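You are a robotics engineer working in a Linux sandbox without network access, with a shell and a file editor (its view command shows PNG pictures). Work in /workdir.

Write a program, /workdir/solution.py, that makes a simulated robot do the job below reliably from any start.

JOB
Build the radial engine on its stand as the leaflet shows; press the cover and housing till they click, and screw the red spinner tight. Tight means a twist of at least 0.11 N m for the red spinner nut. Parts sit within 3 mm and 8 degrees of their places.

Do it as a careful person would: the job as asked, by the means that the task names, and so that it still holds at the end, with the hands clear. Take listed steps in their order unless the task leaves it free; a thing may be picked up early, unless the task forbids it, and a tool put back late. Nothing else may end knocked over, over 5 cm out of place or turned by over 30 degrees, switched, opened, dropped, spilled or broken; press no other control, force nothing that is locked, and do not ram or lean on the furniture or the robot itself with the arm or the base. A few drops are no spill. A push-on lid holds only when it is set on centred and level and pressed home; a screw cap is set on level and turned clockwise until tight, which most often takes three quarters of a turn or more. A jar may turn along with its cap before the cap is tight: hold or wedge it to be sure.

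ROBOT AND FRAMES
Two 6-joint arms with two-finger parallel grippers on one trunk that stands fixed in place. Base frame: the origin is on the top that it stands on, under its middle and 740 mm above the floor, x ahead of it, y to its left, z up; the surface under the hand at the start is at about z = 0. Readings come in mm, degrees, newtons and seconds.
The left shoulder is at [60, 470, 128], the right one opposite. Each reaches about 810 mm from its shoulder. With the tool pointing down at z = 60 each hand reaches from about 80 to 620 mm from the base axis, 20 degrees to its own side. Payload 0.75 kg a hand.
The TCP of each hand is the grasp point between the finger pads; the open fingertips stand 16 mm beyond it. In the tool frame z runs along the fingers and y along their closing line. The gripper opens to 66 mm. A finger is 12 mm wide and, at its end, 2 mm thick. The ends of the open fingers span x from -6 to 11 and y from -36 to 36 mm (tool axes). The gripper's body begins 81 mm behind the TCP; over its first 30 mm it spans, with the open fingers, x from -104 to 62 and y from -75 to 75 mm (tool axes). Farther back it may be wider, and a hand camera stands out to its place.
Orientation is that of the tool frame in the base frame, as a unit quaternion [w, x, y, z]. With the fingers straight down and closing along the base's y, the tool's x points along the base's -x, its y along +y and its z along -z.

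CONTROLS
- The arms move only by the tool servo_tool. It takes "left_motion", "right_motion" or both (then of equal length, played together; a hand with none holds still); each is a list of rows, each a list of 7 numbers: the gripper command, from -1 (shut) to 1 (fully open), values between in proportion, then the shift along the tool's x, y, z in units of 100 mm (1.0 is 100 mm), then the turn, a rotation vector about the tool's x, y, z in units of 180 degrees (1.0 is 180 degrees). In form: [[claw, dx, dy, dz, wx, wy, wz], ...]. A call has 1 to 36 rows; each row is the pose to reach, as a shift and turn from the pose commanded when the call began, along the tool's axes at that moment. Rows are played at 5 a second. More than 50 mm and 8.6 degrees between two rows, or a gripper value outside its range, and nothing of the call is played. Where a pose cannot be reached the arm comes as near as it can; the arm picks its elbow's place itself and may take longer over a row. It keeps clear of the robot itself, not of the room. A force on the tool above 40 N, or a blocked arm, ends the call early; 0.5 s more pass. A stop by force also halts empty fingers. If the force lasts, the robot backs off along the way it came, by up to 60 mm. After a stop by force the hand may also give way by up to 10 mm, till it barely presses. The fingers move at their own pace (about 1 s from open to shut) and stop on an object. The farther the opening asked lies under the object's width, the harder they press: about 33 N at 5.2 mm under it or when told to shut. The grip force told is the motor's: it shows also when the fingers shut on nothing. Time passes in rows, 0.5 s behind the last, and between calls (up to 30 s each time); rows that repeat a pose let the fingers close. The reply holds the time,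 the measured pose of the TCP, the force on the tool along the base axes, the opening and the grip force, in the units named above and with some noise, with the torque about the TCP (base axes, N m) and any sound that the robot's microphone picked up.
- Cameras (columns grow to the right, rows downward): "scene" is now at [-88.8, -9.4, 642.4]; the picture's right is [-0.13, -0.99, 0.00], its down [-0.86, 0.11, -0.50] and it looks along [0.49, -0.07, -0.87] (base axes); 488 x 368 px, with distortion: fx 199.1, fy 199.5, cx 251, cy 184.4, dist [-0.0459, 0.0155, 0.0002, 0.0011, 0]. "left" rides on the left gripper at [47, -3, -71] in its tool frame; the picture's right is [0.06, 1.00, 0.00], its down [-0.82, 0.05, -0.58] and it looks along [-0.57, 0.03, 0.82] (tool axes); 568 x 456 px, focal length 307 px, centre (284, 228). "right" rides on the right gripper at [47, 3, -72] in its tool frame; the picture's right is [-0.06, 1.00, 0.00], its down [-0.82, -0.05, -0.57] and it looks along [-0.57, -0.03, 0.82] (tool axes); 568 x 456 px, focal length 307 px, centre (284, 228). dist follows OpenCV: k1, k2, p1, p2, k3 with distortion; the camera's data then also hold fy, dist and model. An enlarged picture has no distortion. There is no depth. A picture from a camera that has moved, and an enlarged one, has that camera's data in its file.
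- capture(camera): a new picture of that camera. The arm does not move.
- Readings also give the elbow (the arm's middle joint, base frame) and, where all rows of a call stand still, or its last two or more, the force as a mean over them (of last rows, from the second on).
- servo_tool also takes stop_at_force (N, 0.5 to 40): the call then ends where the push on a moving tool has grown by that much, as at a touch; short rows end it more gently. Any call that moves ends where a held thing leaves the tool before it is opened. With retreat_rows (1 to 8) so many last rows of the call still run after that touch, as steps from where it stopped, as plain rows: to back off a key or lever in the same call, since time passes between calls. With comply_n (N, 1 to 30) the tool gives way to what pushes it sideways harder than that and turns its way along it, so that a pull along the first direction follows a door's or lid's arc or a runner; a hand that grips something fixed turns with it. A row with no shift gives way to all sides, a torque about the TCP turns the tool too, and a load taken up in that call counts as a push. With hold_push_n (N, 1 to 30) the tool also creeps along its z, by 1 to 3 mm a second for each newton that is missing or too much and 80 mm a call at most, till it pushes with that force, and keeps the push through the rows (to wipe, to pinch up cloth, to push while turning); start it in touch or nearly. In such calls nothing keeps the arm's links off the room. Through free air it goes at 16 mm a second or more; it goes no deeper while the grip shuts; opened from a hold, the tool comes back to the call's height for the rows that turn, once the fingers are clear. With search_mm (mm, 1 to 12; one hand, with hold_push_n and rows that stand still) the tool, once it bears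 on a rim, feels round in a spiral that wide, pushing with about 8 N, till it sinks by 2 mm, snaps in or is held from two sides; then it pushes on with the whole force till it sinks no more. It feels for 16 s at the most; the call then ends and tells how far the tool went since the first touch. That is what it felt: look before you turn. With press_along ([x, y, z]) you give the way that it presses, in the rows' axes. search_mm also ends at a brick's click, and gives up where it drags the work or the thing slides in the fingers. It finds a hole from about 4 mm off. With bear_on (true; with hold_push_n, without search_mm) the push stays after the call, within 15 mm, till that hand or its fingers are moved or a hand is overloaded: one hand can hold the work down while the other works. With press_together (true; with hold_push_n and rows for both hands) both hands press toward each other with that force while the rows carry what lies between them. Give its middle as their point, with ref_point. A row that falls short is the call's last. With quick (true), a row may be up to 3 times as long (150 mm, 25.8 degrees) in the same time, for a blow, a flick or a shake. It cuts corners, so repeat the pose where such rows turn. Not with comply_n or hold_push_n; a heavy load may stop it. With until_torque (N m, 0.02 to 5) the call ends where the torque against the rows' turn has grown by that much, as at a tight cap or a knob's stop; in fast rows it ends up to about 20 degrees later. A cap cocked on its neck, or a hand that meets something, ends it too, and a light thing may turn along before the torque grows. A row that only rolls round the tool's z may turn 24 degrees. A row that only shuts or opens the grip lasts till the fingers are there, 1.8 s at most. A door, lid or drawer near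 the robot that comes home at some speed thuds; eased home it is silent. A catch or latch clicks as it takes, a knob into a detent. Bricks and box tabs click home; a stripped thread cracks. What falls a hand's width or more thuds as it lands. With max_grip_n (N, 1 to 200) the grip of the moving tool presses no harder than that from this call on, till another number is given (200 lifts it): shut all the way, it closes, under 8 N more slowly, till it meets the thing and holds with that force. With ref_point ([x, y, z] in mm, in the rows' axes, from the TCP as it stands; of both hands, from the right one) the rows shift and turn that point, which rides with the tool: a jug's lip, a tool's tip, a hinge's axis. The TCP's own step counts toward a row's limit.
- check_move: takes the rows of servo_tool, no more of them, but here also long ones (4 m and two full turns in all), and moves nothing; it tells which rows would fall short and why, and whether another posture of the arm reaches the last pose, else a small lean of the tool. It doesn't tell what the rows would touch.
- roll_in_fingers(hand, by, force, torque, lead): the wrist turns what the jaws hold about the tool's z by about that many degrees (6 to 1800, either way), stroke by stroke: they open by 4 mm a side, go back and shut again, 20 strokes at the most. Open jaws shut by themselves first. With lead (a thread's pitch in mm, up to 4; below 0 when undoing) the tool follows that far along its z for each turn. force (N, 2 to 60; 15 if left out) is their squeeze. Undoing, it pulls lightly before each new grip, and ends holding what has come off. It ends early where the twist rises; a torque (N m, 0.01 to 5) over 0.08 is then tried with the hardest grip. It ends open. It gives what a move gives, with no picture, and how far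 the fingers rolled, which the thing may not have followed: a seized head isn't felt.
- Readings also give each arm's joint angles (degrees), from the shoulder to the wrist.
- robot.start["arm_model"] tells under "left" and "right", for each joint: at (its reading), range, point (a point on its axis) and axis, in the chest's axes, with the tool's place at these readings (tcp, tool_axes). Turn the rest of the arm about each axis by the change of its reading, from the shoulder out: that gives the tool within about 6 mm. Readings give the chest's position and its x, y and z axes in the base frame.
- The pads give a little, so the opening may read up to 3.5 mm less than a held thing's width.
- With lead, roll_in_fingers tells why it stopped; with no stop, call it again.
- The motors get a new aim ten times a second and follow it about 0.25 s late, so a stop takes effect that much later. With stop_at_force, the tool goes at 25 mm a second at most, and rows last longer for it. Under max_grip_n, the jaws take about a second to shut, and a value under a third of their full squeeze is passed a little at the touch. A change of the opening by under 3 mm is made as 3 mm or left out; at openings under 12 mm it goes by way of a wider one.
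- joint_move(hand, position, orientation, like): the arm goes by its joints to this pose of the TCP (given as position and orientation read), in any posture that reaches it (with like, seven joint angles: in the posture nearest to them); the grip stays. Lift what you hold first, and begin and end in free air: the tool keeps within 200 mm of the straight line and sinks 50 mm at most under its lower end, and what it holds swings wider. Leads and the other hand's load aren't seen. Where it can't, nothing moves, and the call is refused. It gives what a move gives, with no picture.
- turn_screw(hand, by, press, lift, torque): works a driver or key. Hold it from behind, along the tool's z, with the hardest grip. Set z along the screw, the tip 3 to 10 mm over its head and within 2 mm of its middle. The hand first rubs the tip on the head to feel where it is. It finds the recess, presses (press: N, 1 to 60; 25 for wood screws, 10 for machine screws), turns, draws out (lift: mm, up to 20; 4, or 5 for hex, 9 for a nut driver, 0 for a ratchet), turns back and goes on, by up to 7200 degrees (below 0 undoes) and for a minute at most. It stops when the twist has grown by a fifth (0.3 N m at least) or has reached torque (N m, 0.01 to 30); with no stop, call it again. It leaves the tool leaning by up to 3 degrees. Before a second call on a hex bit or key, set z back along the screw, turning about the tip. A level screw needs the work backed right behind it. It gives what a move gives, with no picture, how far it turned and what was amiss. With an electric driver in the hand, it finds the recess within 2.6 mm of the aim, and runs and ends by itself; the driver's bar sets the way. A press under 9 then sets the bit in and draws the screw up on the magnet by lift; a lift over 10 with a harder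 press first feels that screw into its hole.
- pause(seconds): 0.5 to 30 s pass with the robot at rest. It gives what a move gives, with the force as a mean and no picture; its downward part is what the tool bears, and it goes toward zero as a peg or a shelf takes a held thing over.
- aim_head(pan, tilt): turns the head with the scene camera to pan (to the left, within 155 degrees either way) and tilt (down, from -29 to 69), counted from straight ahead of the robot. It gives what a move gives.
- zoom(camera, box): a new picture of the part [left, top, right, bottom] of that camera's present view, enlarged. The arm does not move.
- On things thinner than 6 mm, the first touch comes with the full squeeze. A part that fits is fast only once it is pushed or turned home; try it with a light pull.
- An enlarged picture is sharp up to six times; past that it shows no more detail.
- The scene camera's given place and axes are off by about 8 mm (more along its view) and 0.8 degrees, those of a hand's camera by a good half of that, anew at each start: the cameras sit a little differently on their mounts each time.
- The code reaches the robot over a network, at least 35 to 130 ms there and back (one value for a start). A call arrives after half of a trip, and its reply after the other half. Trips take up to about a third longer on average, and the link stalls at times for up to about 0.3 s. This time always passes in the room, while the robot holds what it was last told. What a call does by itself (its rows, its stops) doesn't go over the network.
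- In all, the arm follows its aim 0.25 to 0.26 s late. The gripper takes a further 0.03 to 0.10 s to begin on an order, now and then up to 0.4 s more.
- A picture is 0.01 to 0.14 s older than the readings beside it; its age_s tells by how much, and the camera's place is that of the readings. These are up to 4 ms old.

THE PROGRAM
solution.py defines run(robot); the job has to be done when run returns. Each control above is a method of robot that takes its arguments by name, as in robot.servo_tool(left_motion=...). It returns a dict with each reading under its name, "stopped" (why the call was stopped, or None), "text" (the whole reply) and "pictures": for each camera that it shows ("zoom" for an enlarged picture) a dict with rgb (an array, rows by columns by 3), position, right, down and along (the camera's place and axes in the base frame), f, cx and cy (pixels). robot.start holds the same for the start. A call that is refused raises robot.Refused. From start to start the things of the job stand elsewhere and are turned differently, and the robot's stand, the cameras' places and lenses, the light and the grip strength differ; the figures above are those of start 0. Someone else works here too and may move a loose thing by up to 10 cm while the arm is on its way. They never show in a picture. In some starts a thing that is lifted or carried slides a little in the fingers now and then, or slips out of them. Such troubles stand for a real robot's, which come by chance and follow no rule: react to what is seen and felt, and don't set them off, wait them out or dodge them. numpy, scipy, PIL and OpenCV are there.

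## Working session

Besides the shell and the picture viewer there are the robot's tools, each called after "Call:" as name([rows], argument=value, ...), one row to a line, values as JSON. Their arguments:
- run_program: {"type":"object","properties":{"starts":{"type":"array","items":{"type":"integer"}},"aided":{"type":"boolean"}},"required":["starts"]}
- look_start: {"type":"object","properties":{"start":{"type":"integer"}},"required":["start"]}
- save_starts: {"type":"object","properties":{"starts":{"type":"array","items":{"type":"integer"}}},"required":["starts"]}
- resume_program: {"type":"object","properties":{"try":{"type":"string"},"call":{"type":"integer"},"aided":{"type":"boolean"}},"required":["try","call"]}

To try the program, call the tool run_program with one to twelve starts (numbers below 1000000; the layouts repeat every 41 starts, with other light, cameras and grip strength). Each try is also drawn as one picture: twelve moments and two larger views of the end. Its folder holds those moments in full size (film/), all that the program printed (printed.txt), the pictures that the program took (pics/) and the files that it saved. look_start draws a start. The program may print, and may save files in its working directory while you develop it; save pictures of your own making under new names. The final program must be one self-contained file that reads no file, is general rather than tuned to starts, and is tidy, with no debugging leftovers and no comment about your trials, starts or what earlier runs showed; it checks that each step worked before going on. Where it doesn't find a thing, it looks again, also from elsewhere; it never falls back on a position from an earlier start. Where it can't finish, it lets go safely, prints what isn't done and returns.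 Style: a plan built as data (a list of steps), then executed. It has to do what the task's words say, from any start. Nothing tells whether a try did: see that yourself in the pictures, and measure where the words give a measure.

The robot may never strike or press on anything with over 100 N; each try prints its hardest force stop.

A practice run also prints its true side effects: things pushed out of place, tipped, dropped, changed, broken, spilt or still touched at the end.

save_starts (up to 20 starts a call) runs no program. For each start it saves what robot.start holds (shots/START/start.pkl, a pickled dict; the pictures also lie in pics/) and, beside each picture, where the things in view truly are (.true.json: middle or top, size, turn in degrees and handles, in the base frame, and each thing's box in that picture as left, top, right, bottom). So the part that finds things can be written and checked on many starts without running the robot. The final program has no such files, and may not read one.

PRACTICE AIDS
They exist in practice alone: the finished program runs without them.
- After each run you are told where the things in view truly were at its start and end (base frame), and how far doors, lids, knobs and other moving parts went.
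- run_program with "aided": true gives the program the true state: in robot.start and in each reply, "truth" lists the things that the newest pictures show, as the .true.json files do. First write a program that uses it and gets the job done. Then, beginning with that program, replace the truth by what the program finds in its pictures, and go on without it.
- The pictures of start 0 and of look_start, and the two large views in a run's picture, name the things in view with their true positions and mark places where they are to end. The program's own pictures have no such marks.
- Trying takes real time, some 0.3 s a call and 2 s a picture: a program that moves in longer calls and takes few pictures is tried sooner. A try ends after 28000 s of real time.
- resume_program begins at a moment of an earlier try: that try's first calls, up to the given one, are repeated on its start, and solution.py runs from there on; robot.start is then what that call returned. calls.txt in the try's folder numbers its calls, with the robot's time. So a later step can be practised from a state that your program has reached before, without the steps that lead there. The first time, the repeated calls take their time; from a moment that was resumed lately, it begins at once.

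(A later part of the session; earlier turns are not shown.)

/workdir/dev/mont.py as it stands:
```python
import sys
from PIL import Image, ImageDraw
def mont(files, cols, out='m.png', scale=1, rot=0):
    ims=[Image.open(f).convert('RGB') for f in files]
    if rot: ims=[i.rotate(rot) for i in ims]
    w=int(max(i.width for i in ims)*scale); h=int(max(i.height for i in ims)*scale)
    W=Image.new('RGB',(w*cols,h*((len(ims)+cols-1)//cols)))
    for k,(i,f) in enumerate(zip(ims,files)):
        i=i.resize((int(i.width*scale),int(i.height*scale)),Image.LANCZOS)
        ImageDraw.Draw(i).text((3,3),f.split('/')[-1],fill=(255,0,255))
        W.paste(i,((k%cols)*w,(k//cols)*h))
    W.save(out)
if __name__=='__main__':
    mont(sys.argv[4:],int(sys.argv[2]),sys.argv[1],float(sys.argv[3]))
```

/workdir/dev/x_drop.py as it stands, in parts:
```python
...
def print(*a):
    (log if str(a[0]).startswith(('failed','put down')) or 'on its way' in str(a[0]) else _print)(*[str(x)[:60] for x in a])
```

View /workdir/m.png

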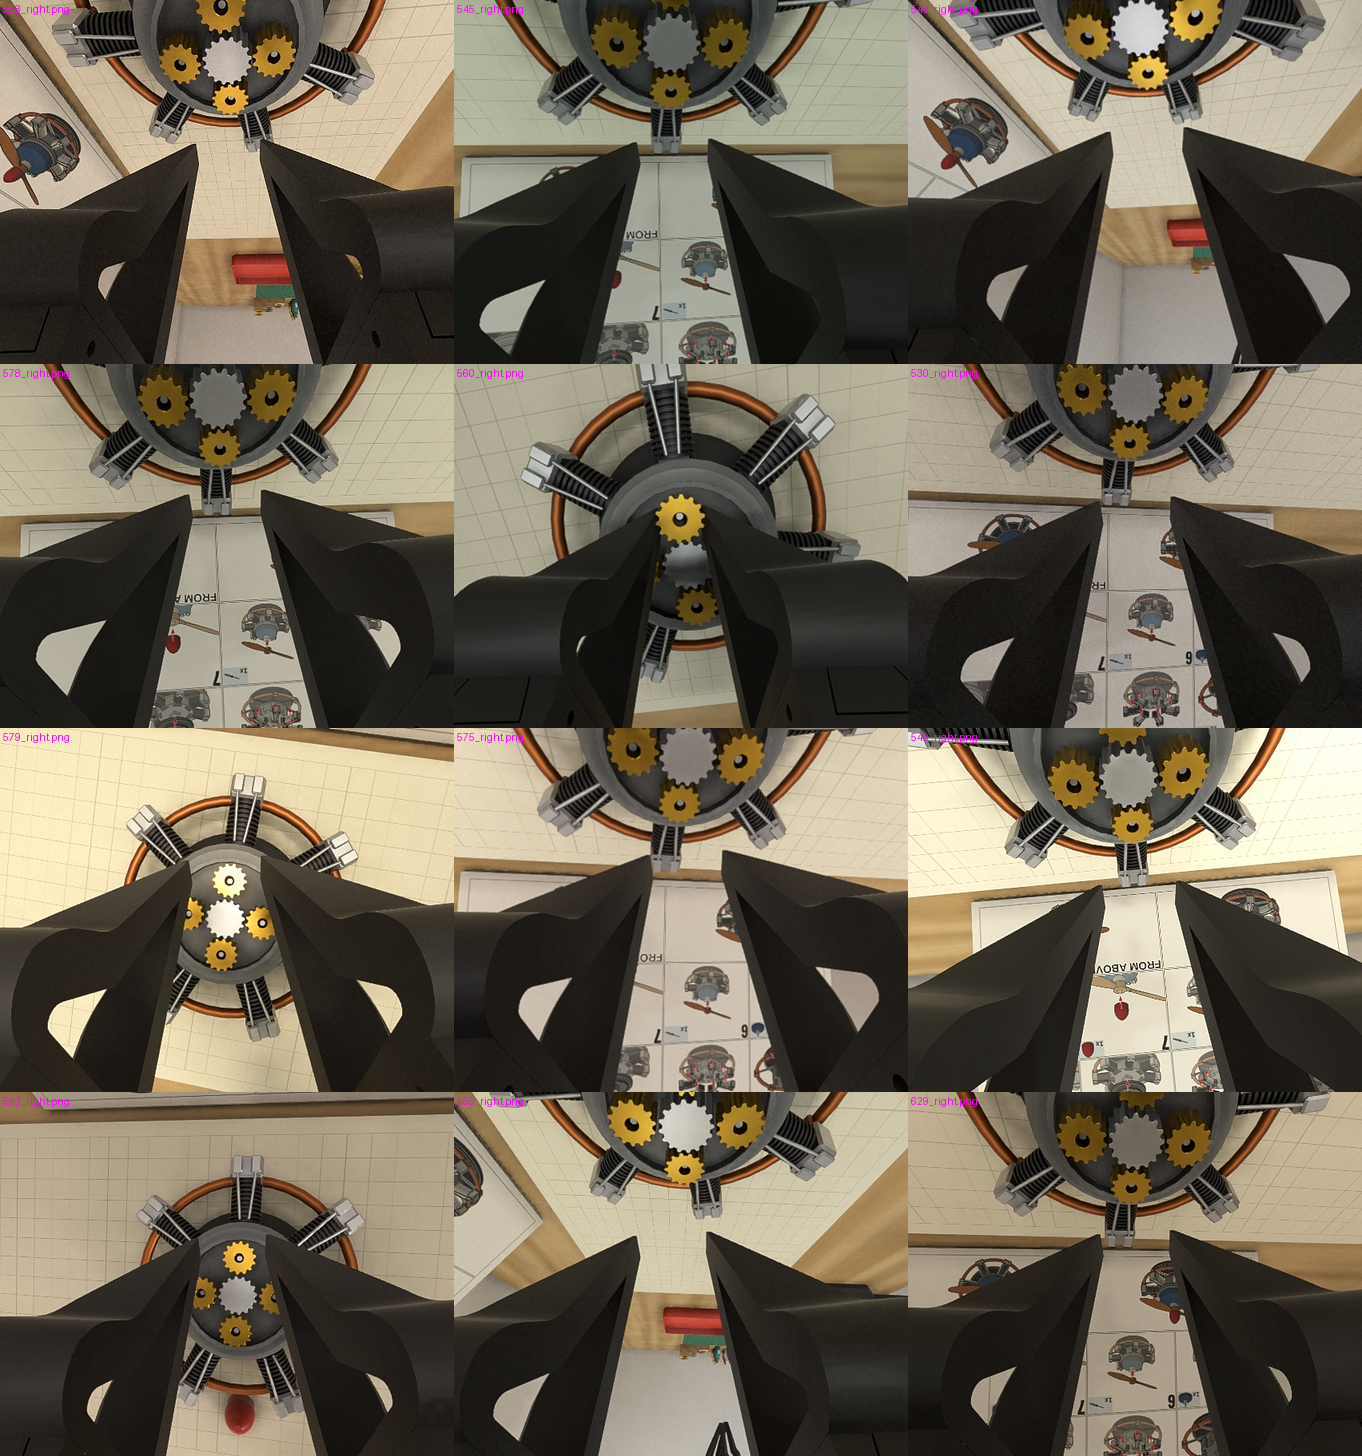

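```bash
cd /workdir && cat > /tmp/g77.py <<'E'
import glob
last={1061:558,1062:545,1063:549,1064:578,1065:575,1066:530,1076:580,1077:575,1083:549,1084:594,1086:565,1101:629}
out=[]
for s,n in last.items():
    if s in (1076,1084): continue
    f=sorted(glob.glob(f'/workdir/runs/078_start{s}/pics/*_right.png'),key=lambda p:int(p.split('/')[-1].split('_')[0]))
    f=[p for p in f if int(p.split('/')[-1].split('_')[0])<n]
    out+=f[-2:]
print(*out)
E
rm -f m.png; python3 dev/mont.py m.png 4 0.62 $(python3 /tmp/g77.py)
```

```text
(no output)
```

View /workdir/m.png

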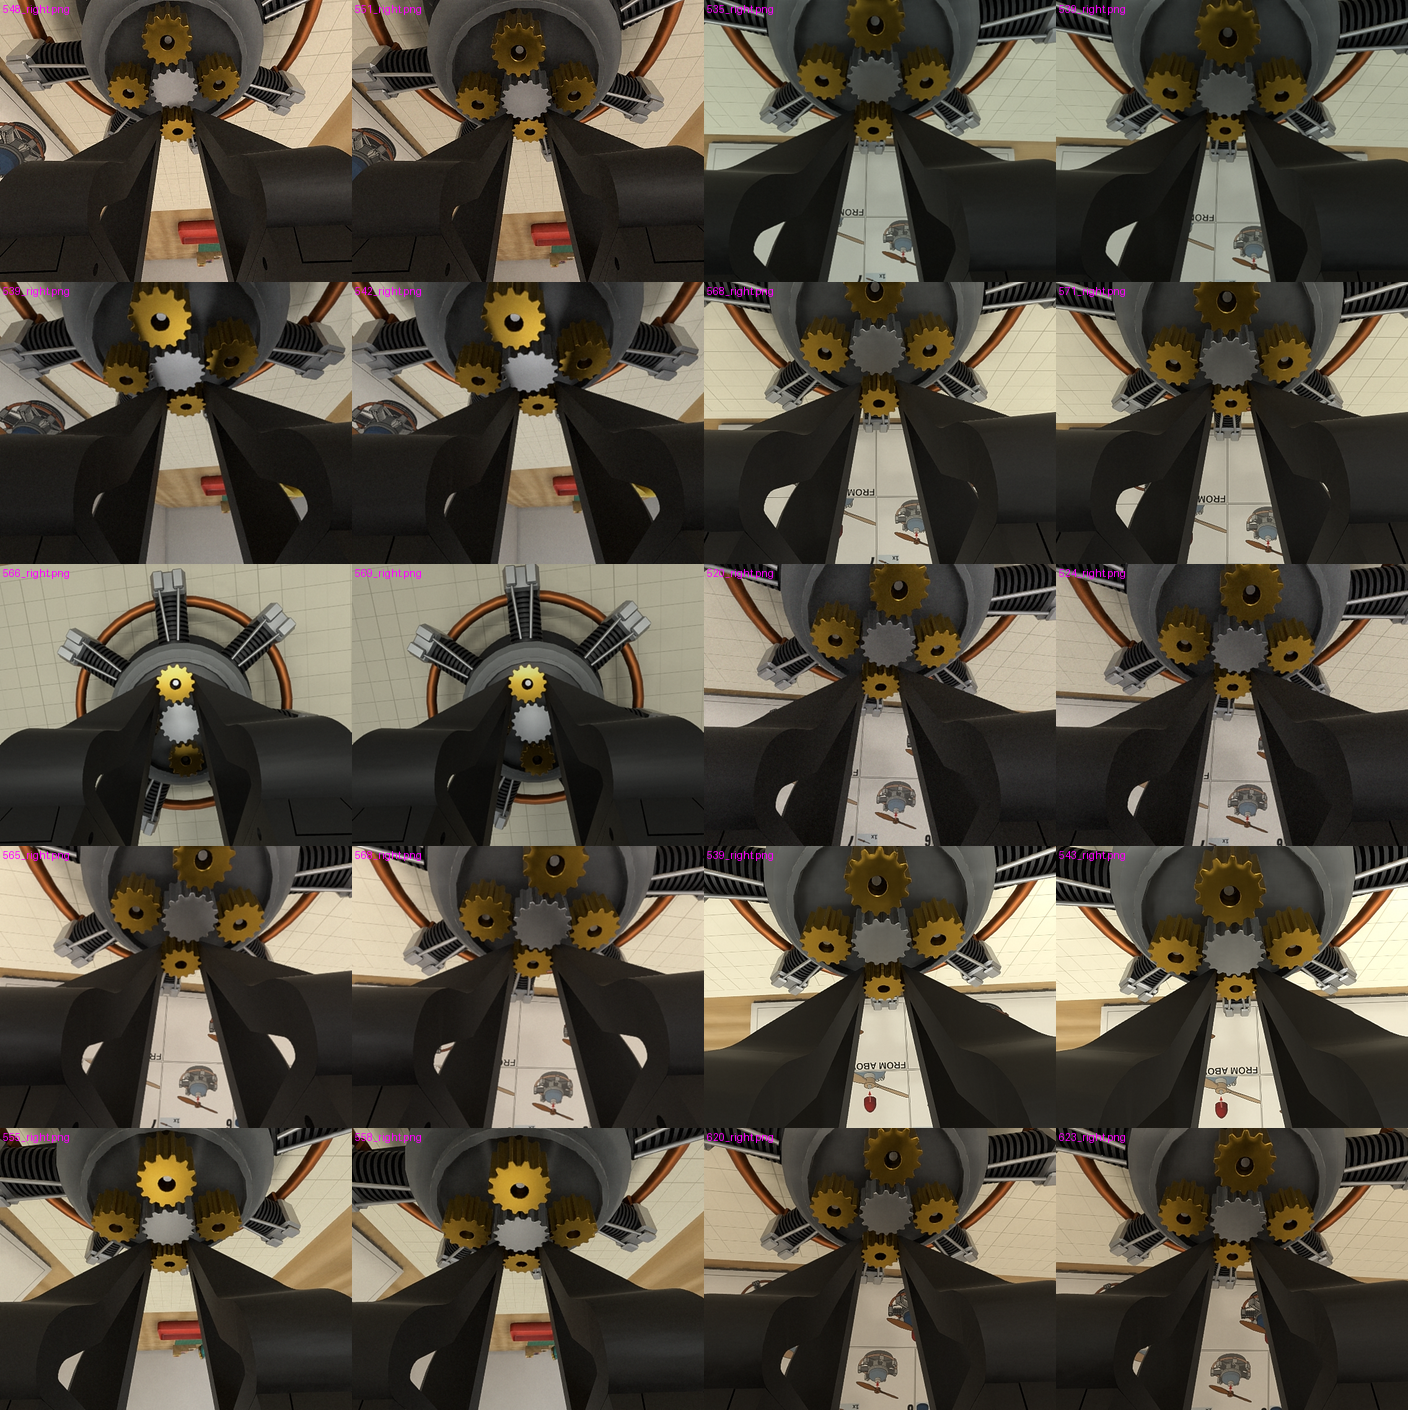

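```bash
cd /workdir && rm -f m.png; python3 dev/mont.py m.png 4 0.62 $(python3 - <<'E'
import glob
k=lambda p:int(p.split('/')[-1].split('_')[0])
f=sorted(glob.glob('/workdir/runs/078_start1065/pics/*.png'),key=k)
print(*[p for p in f if 540<=k(p)<=615 and 'zoom' not in p][:16])
E
); cmp solution.py runs/078_start1065/solution.py && echo "delivered file = tested file"
```

```text
delivered file = tested file
```

View /workdir/m.png

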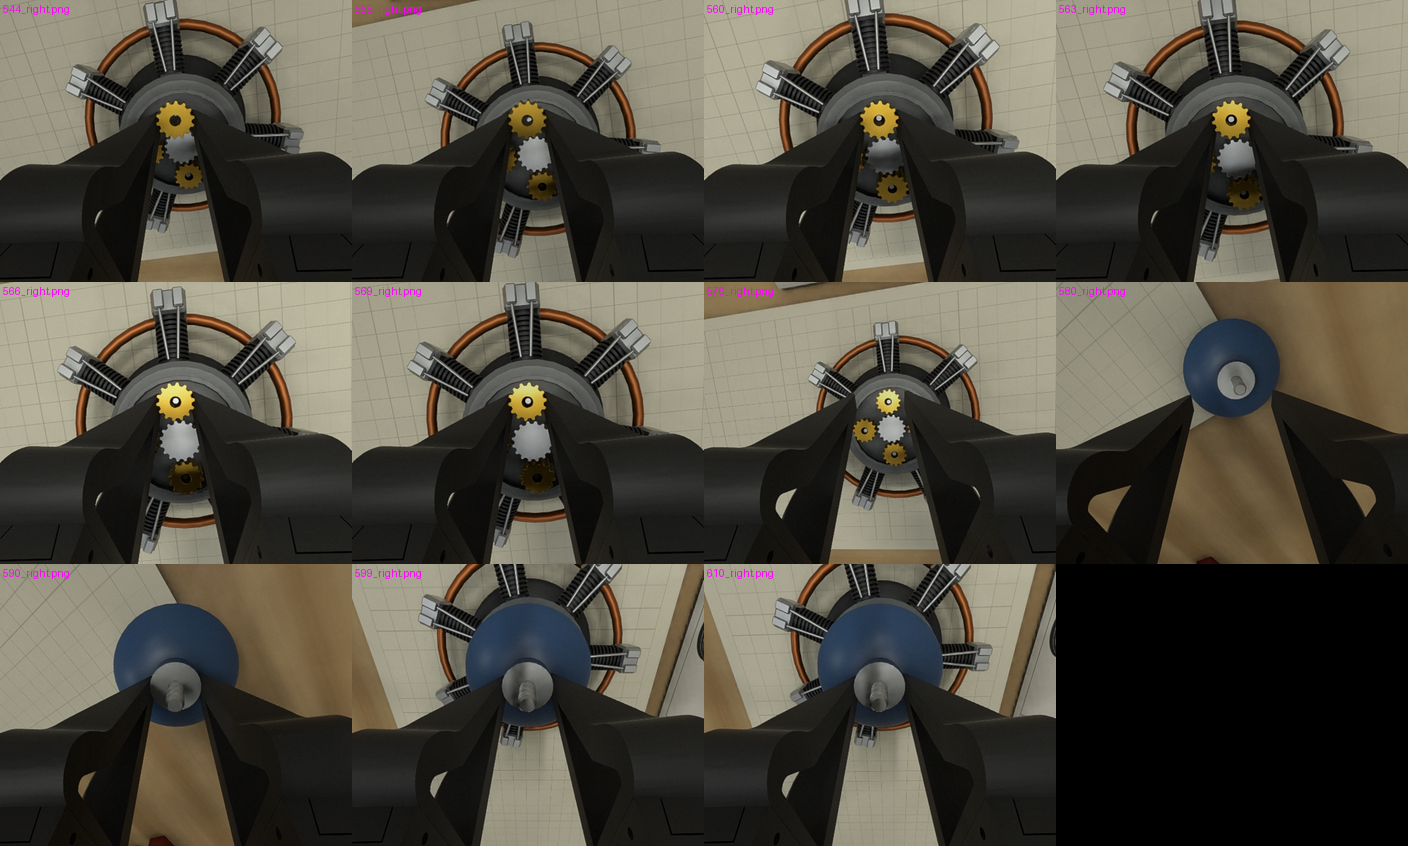

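```bash
cd /workdir && rm -f m.png; python3 dev/mont.py m.png 4 0.62 $(python3 - <<'E'
import glob
k=lambda p:int(p.split('/')[-1].split('_')[0])
f=sorted(glob.glob('/workdir/runs/078_start1065/pics/*.png'),key=k)
print(*[p for p in f if k(p)<544 and 'zoom' not in p][-8:])
E
)
```

```text
(no output)
```

View /workdir/m.png

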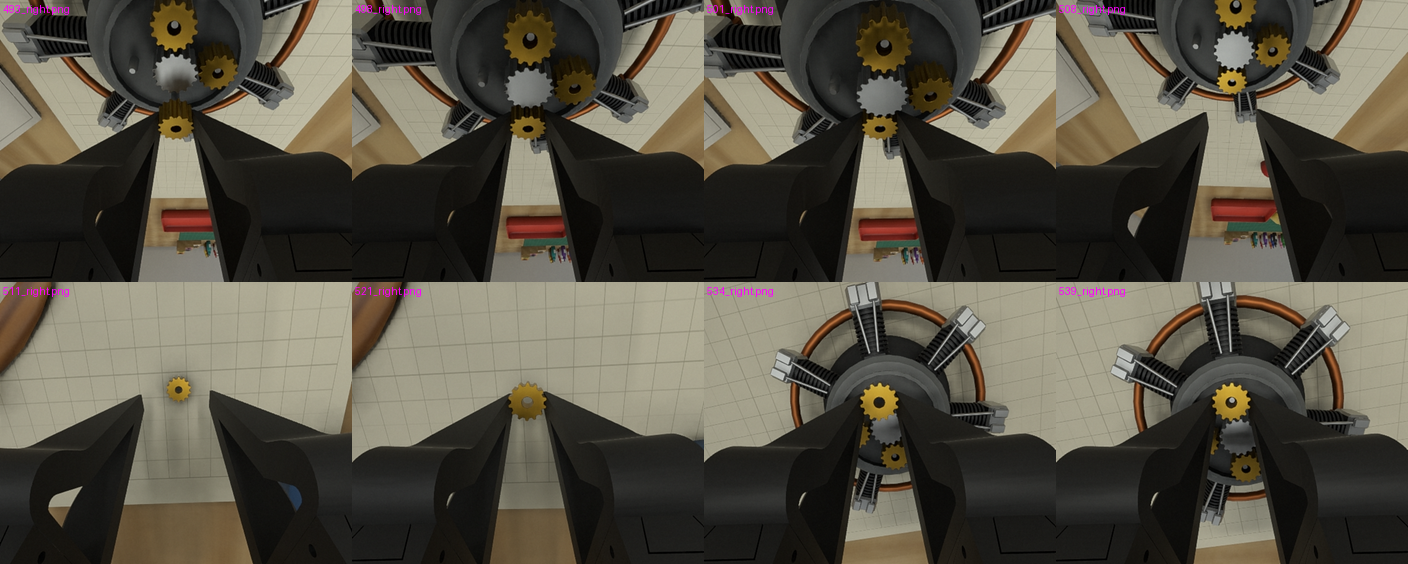

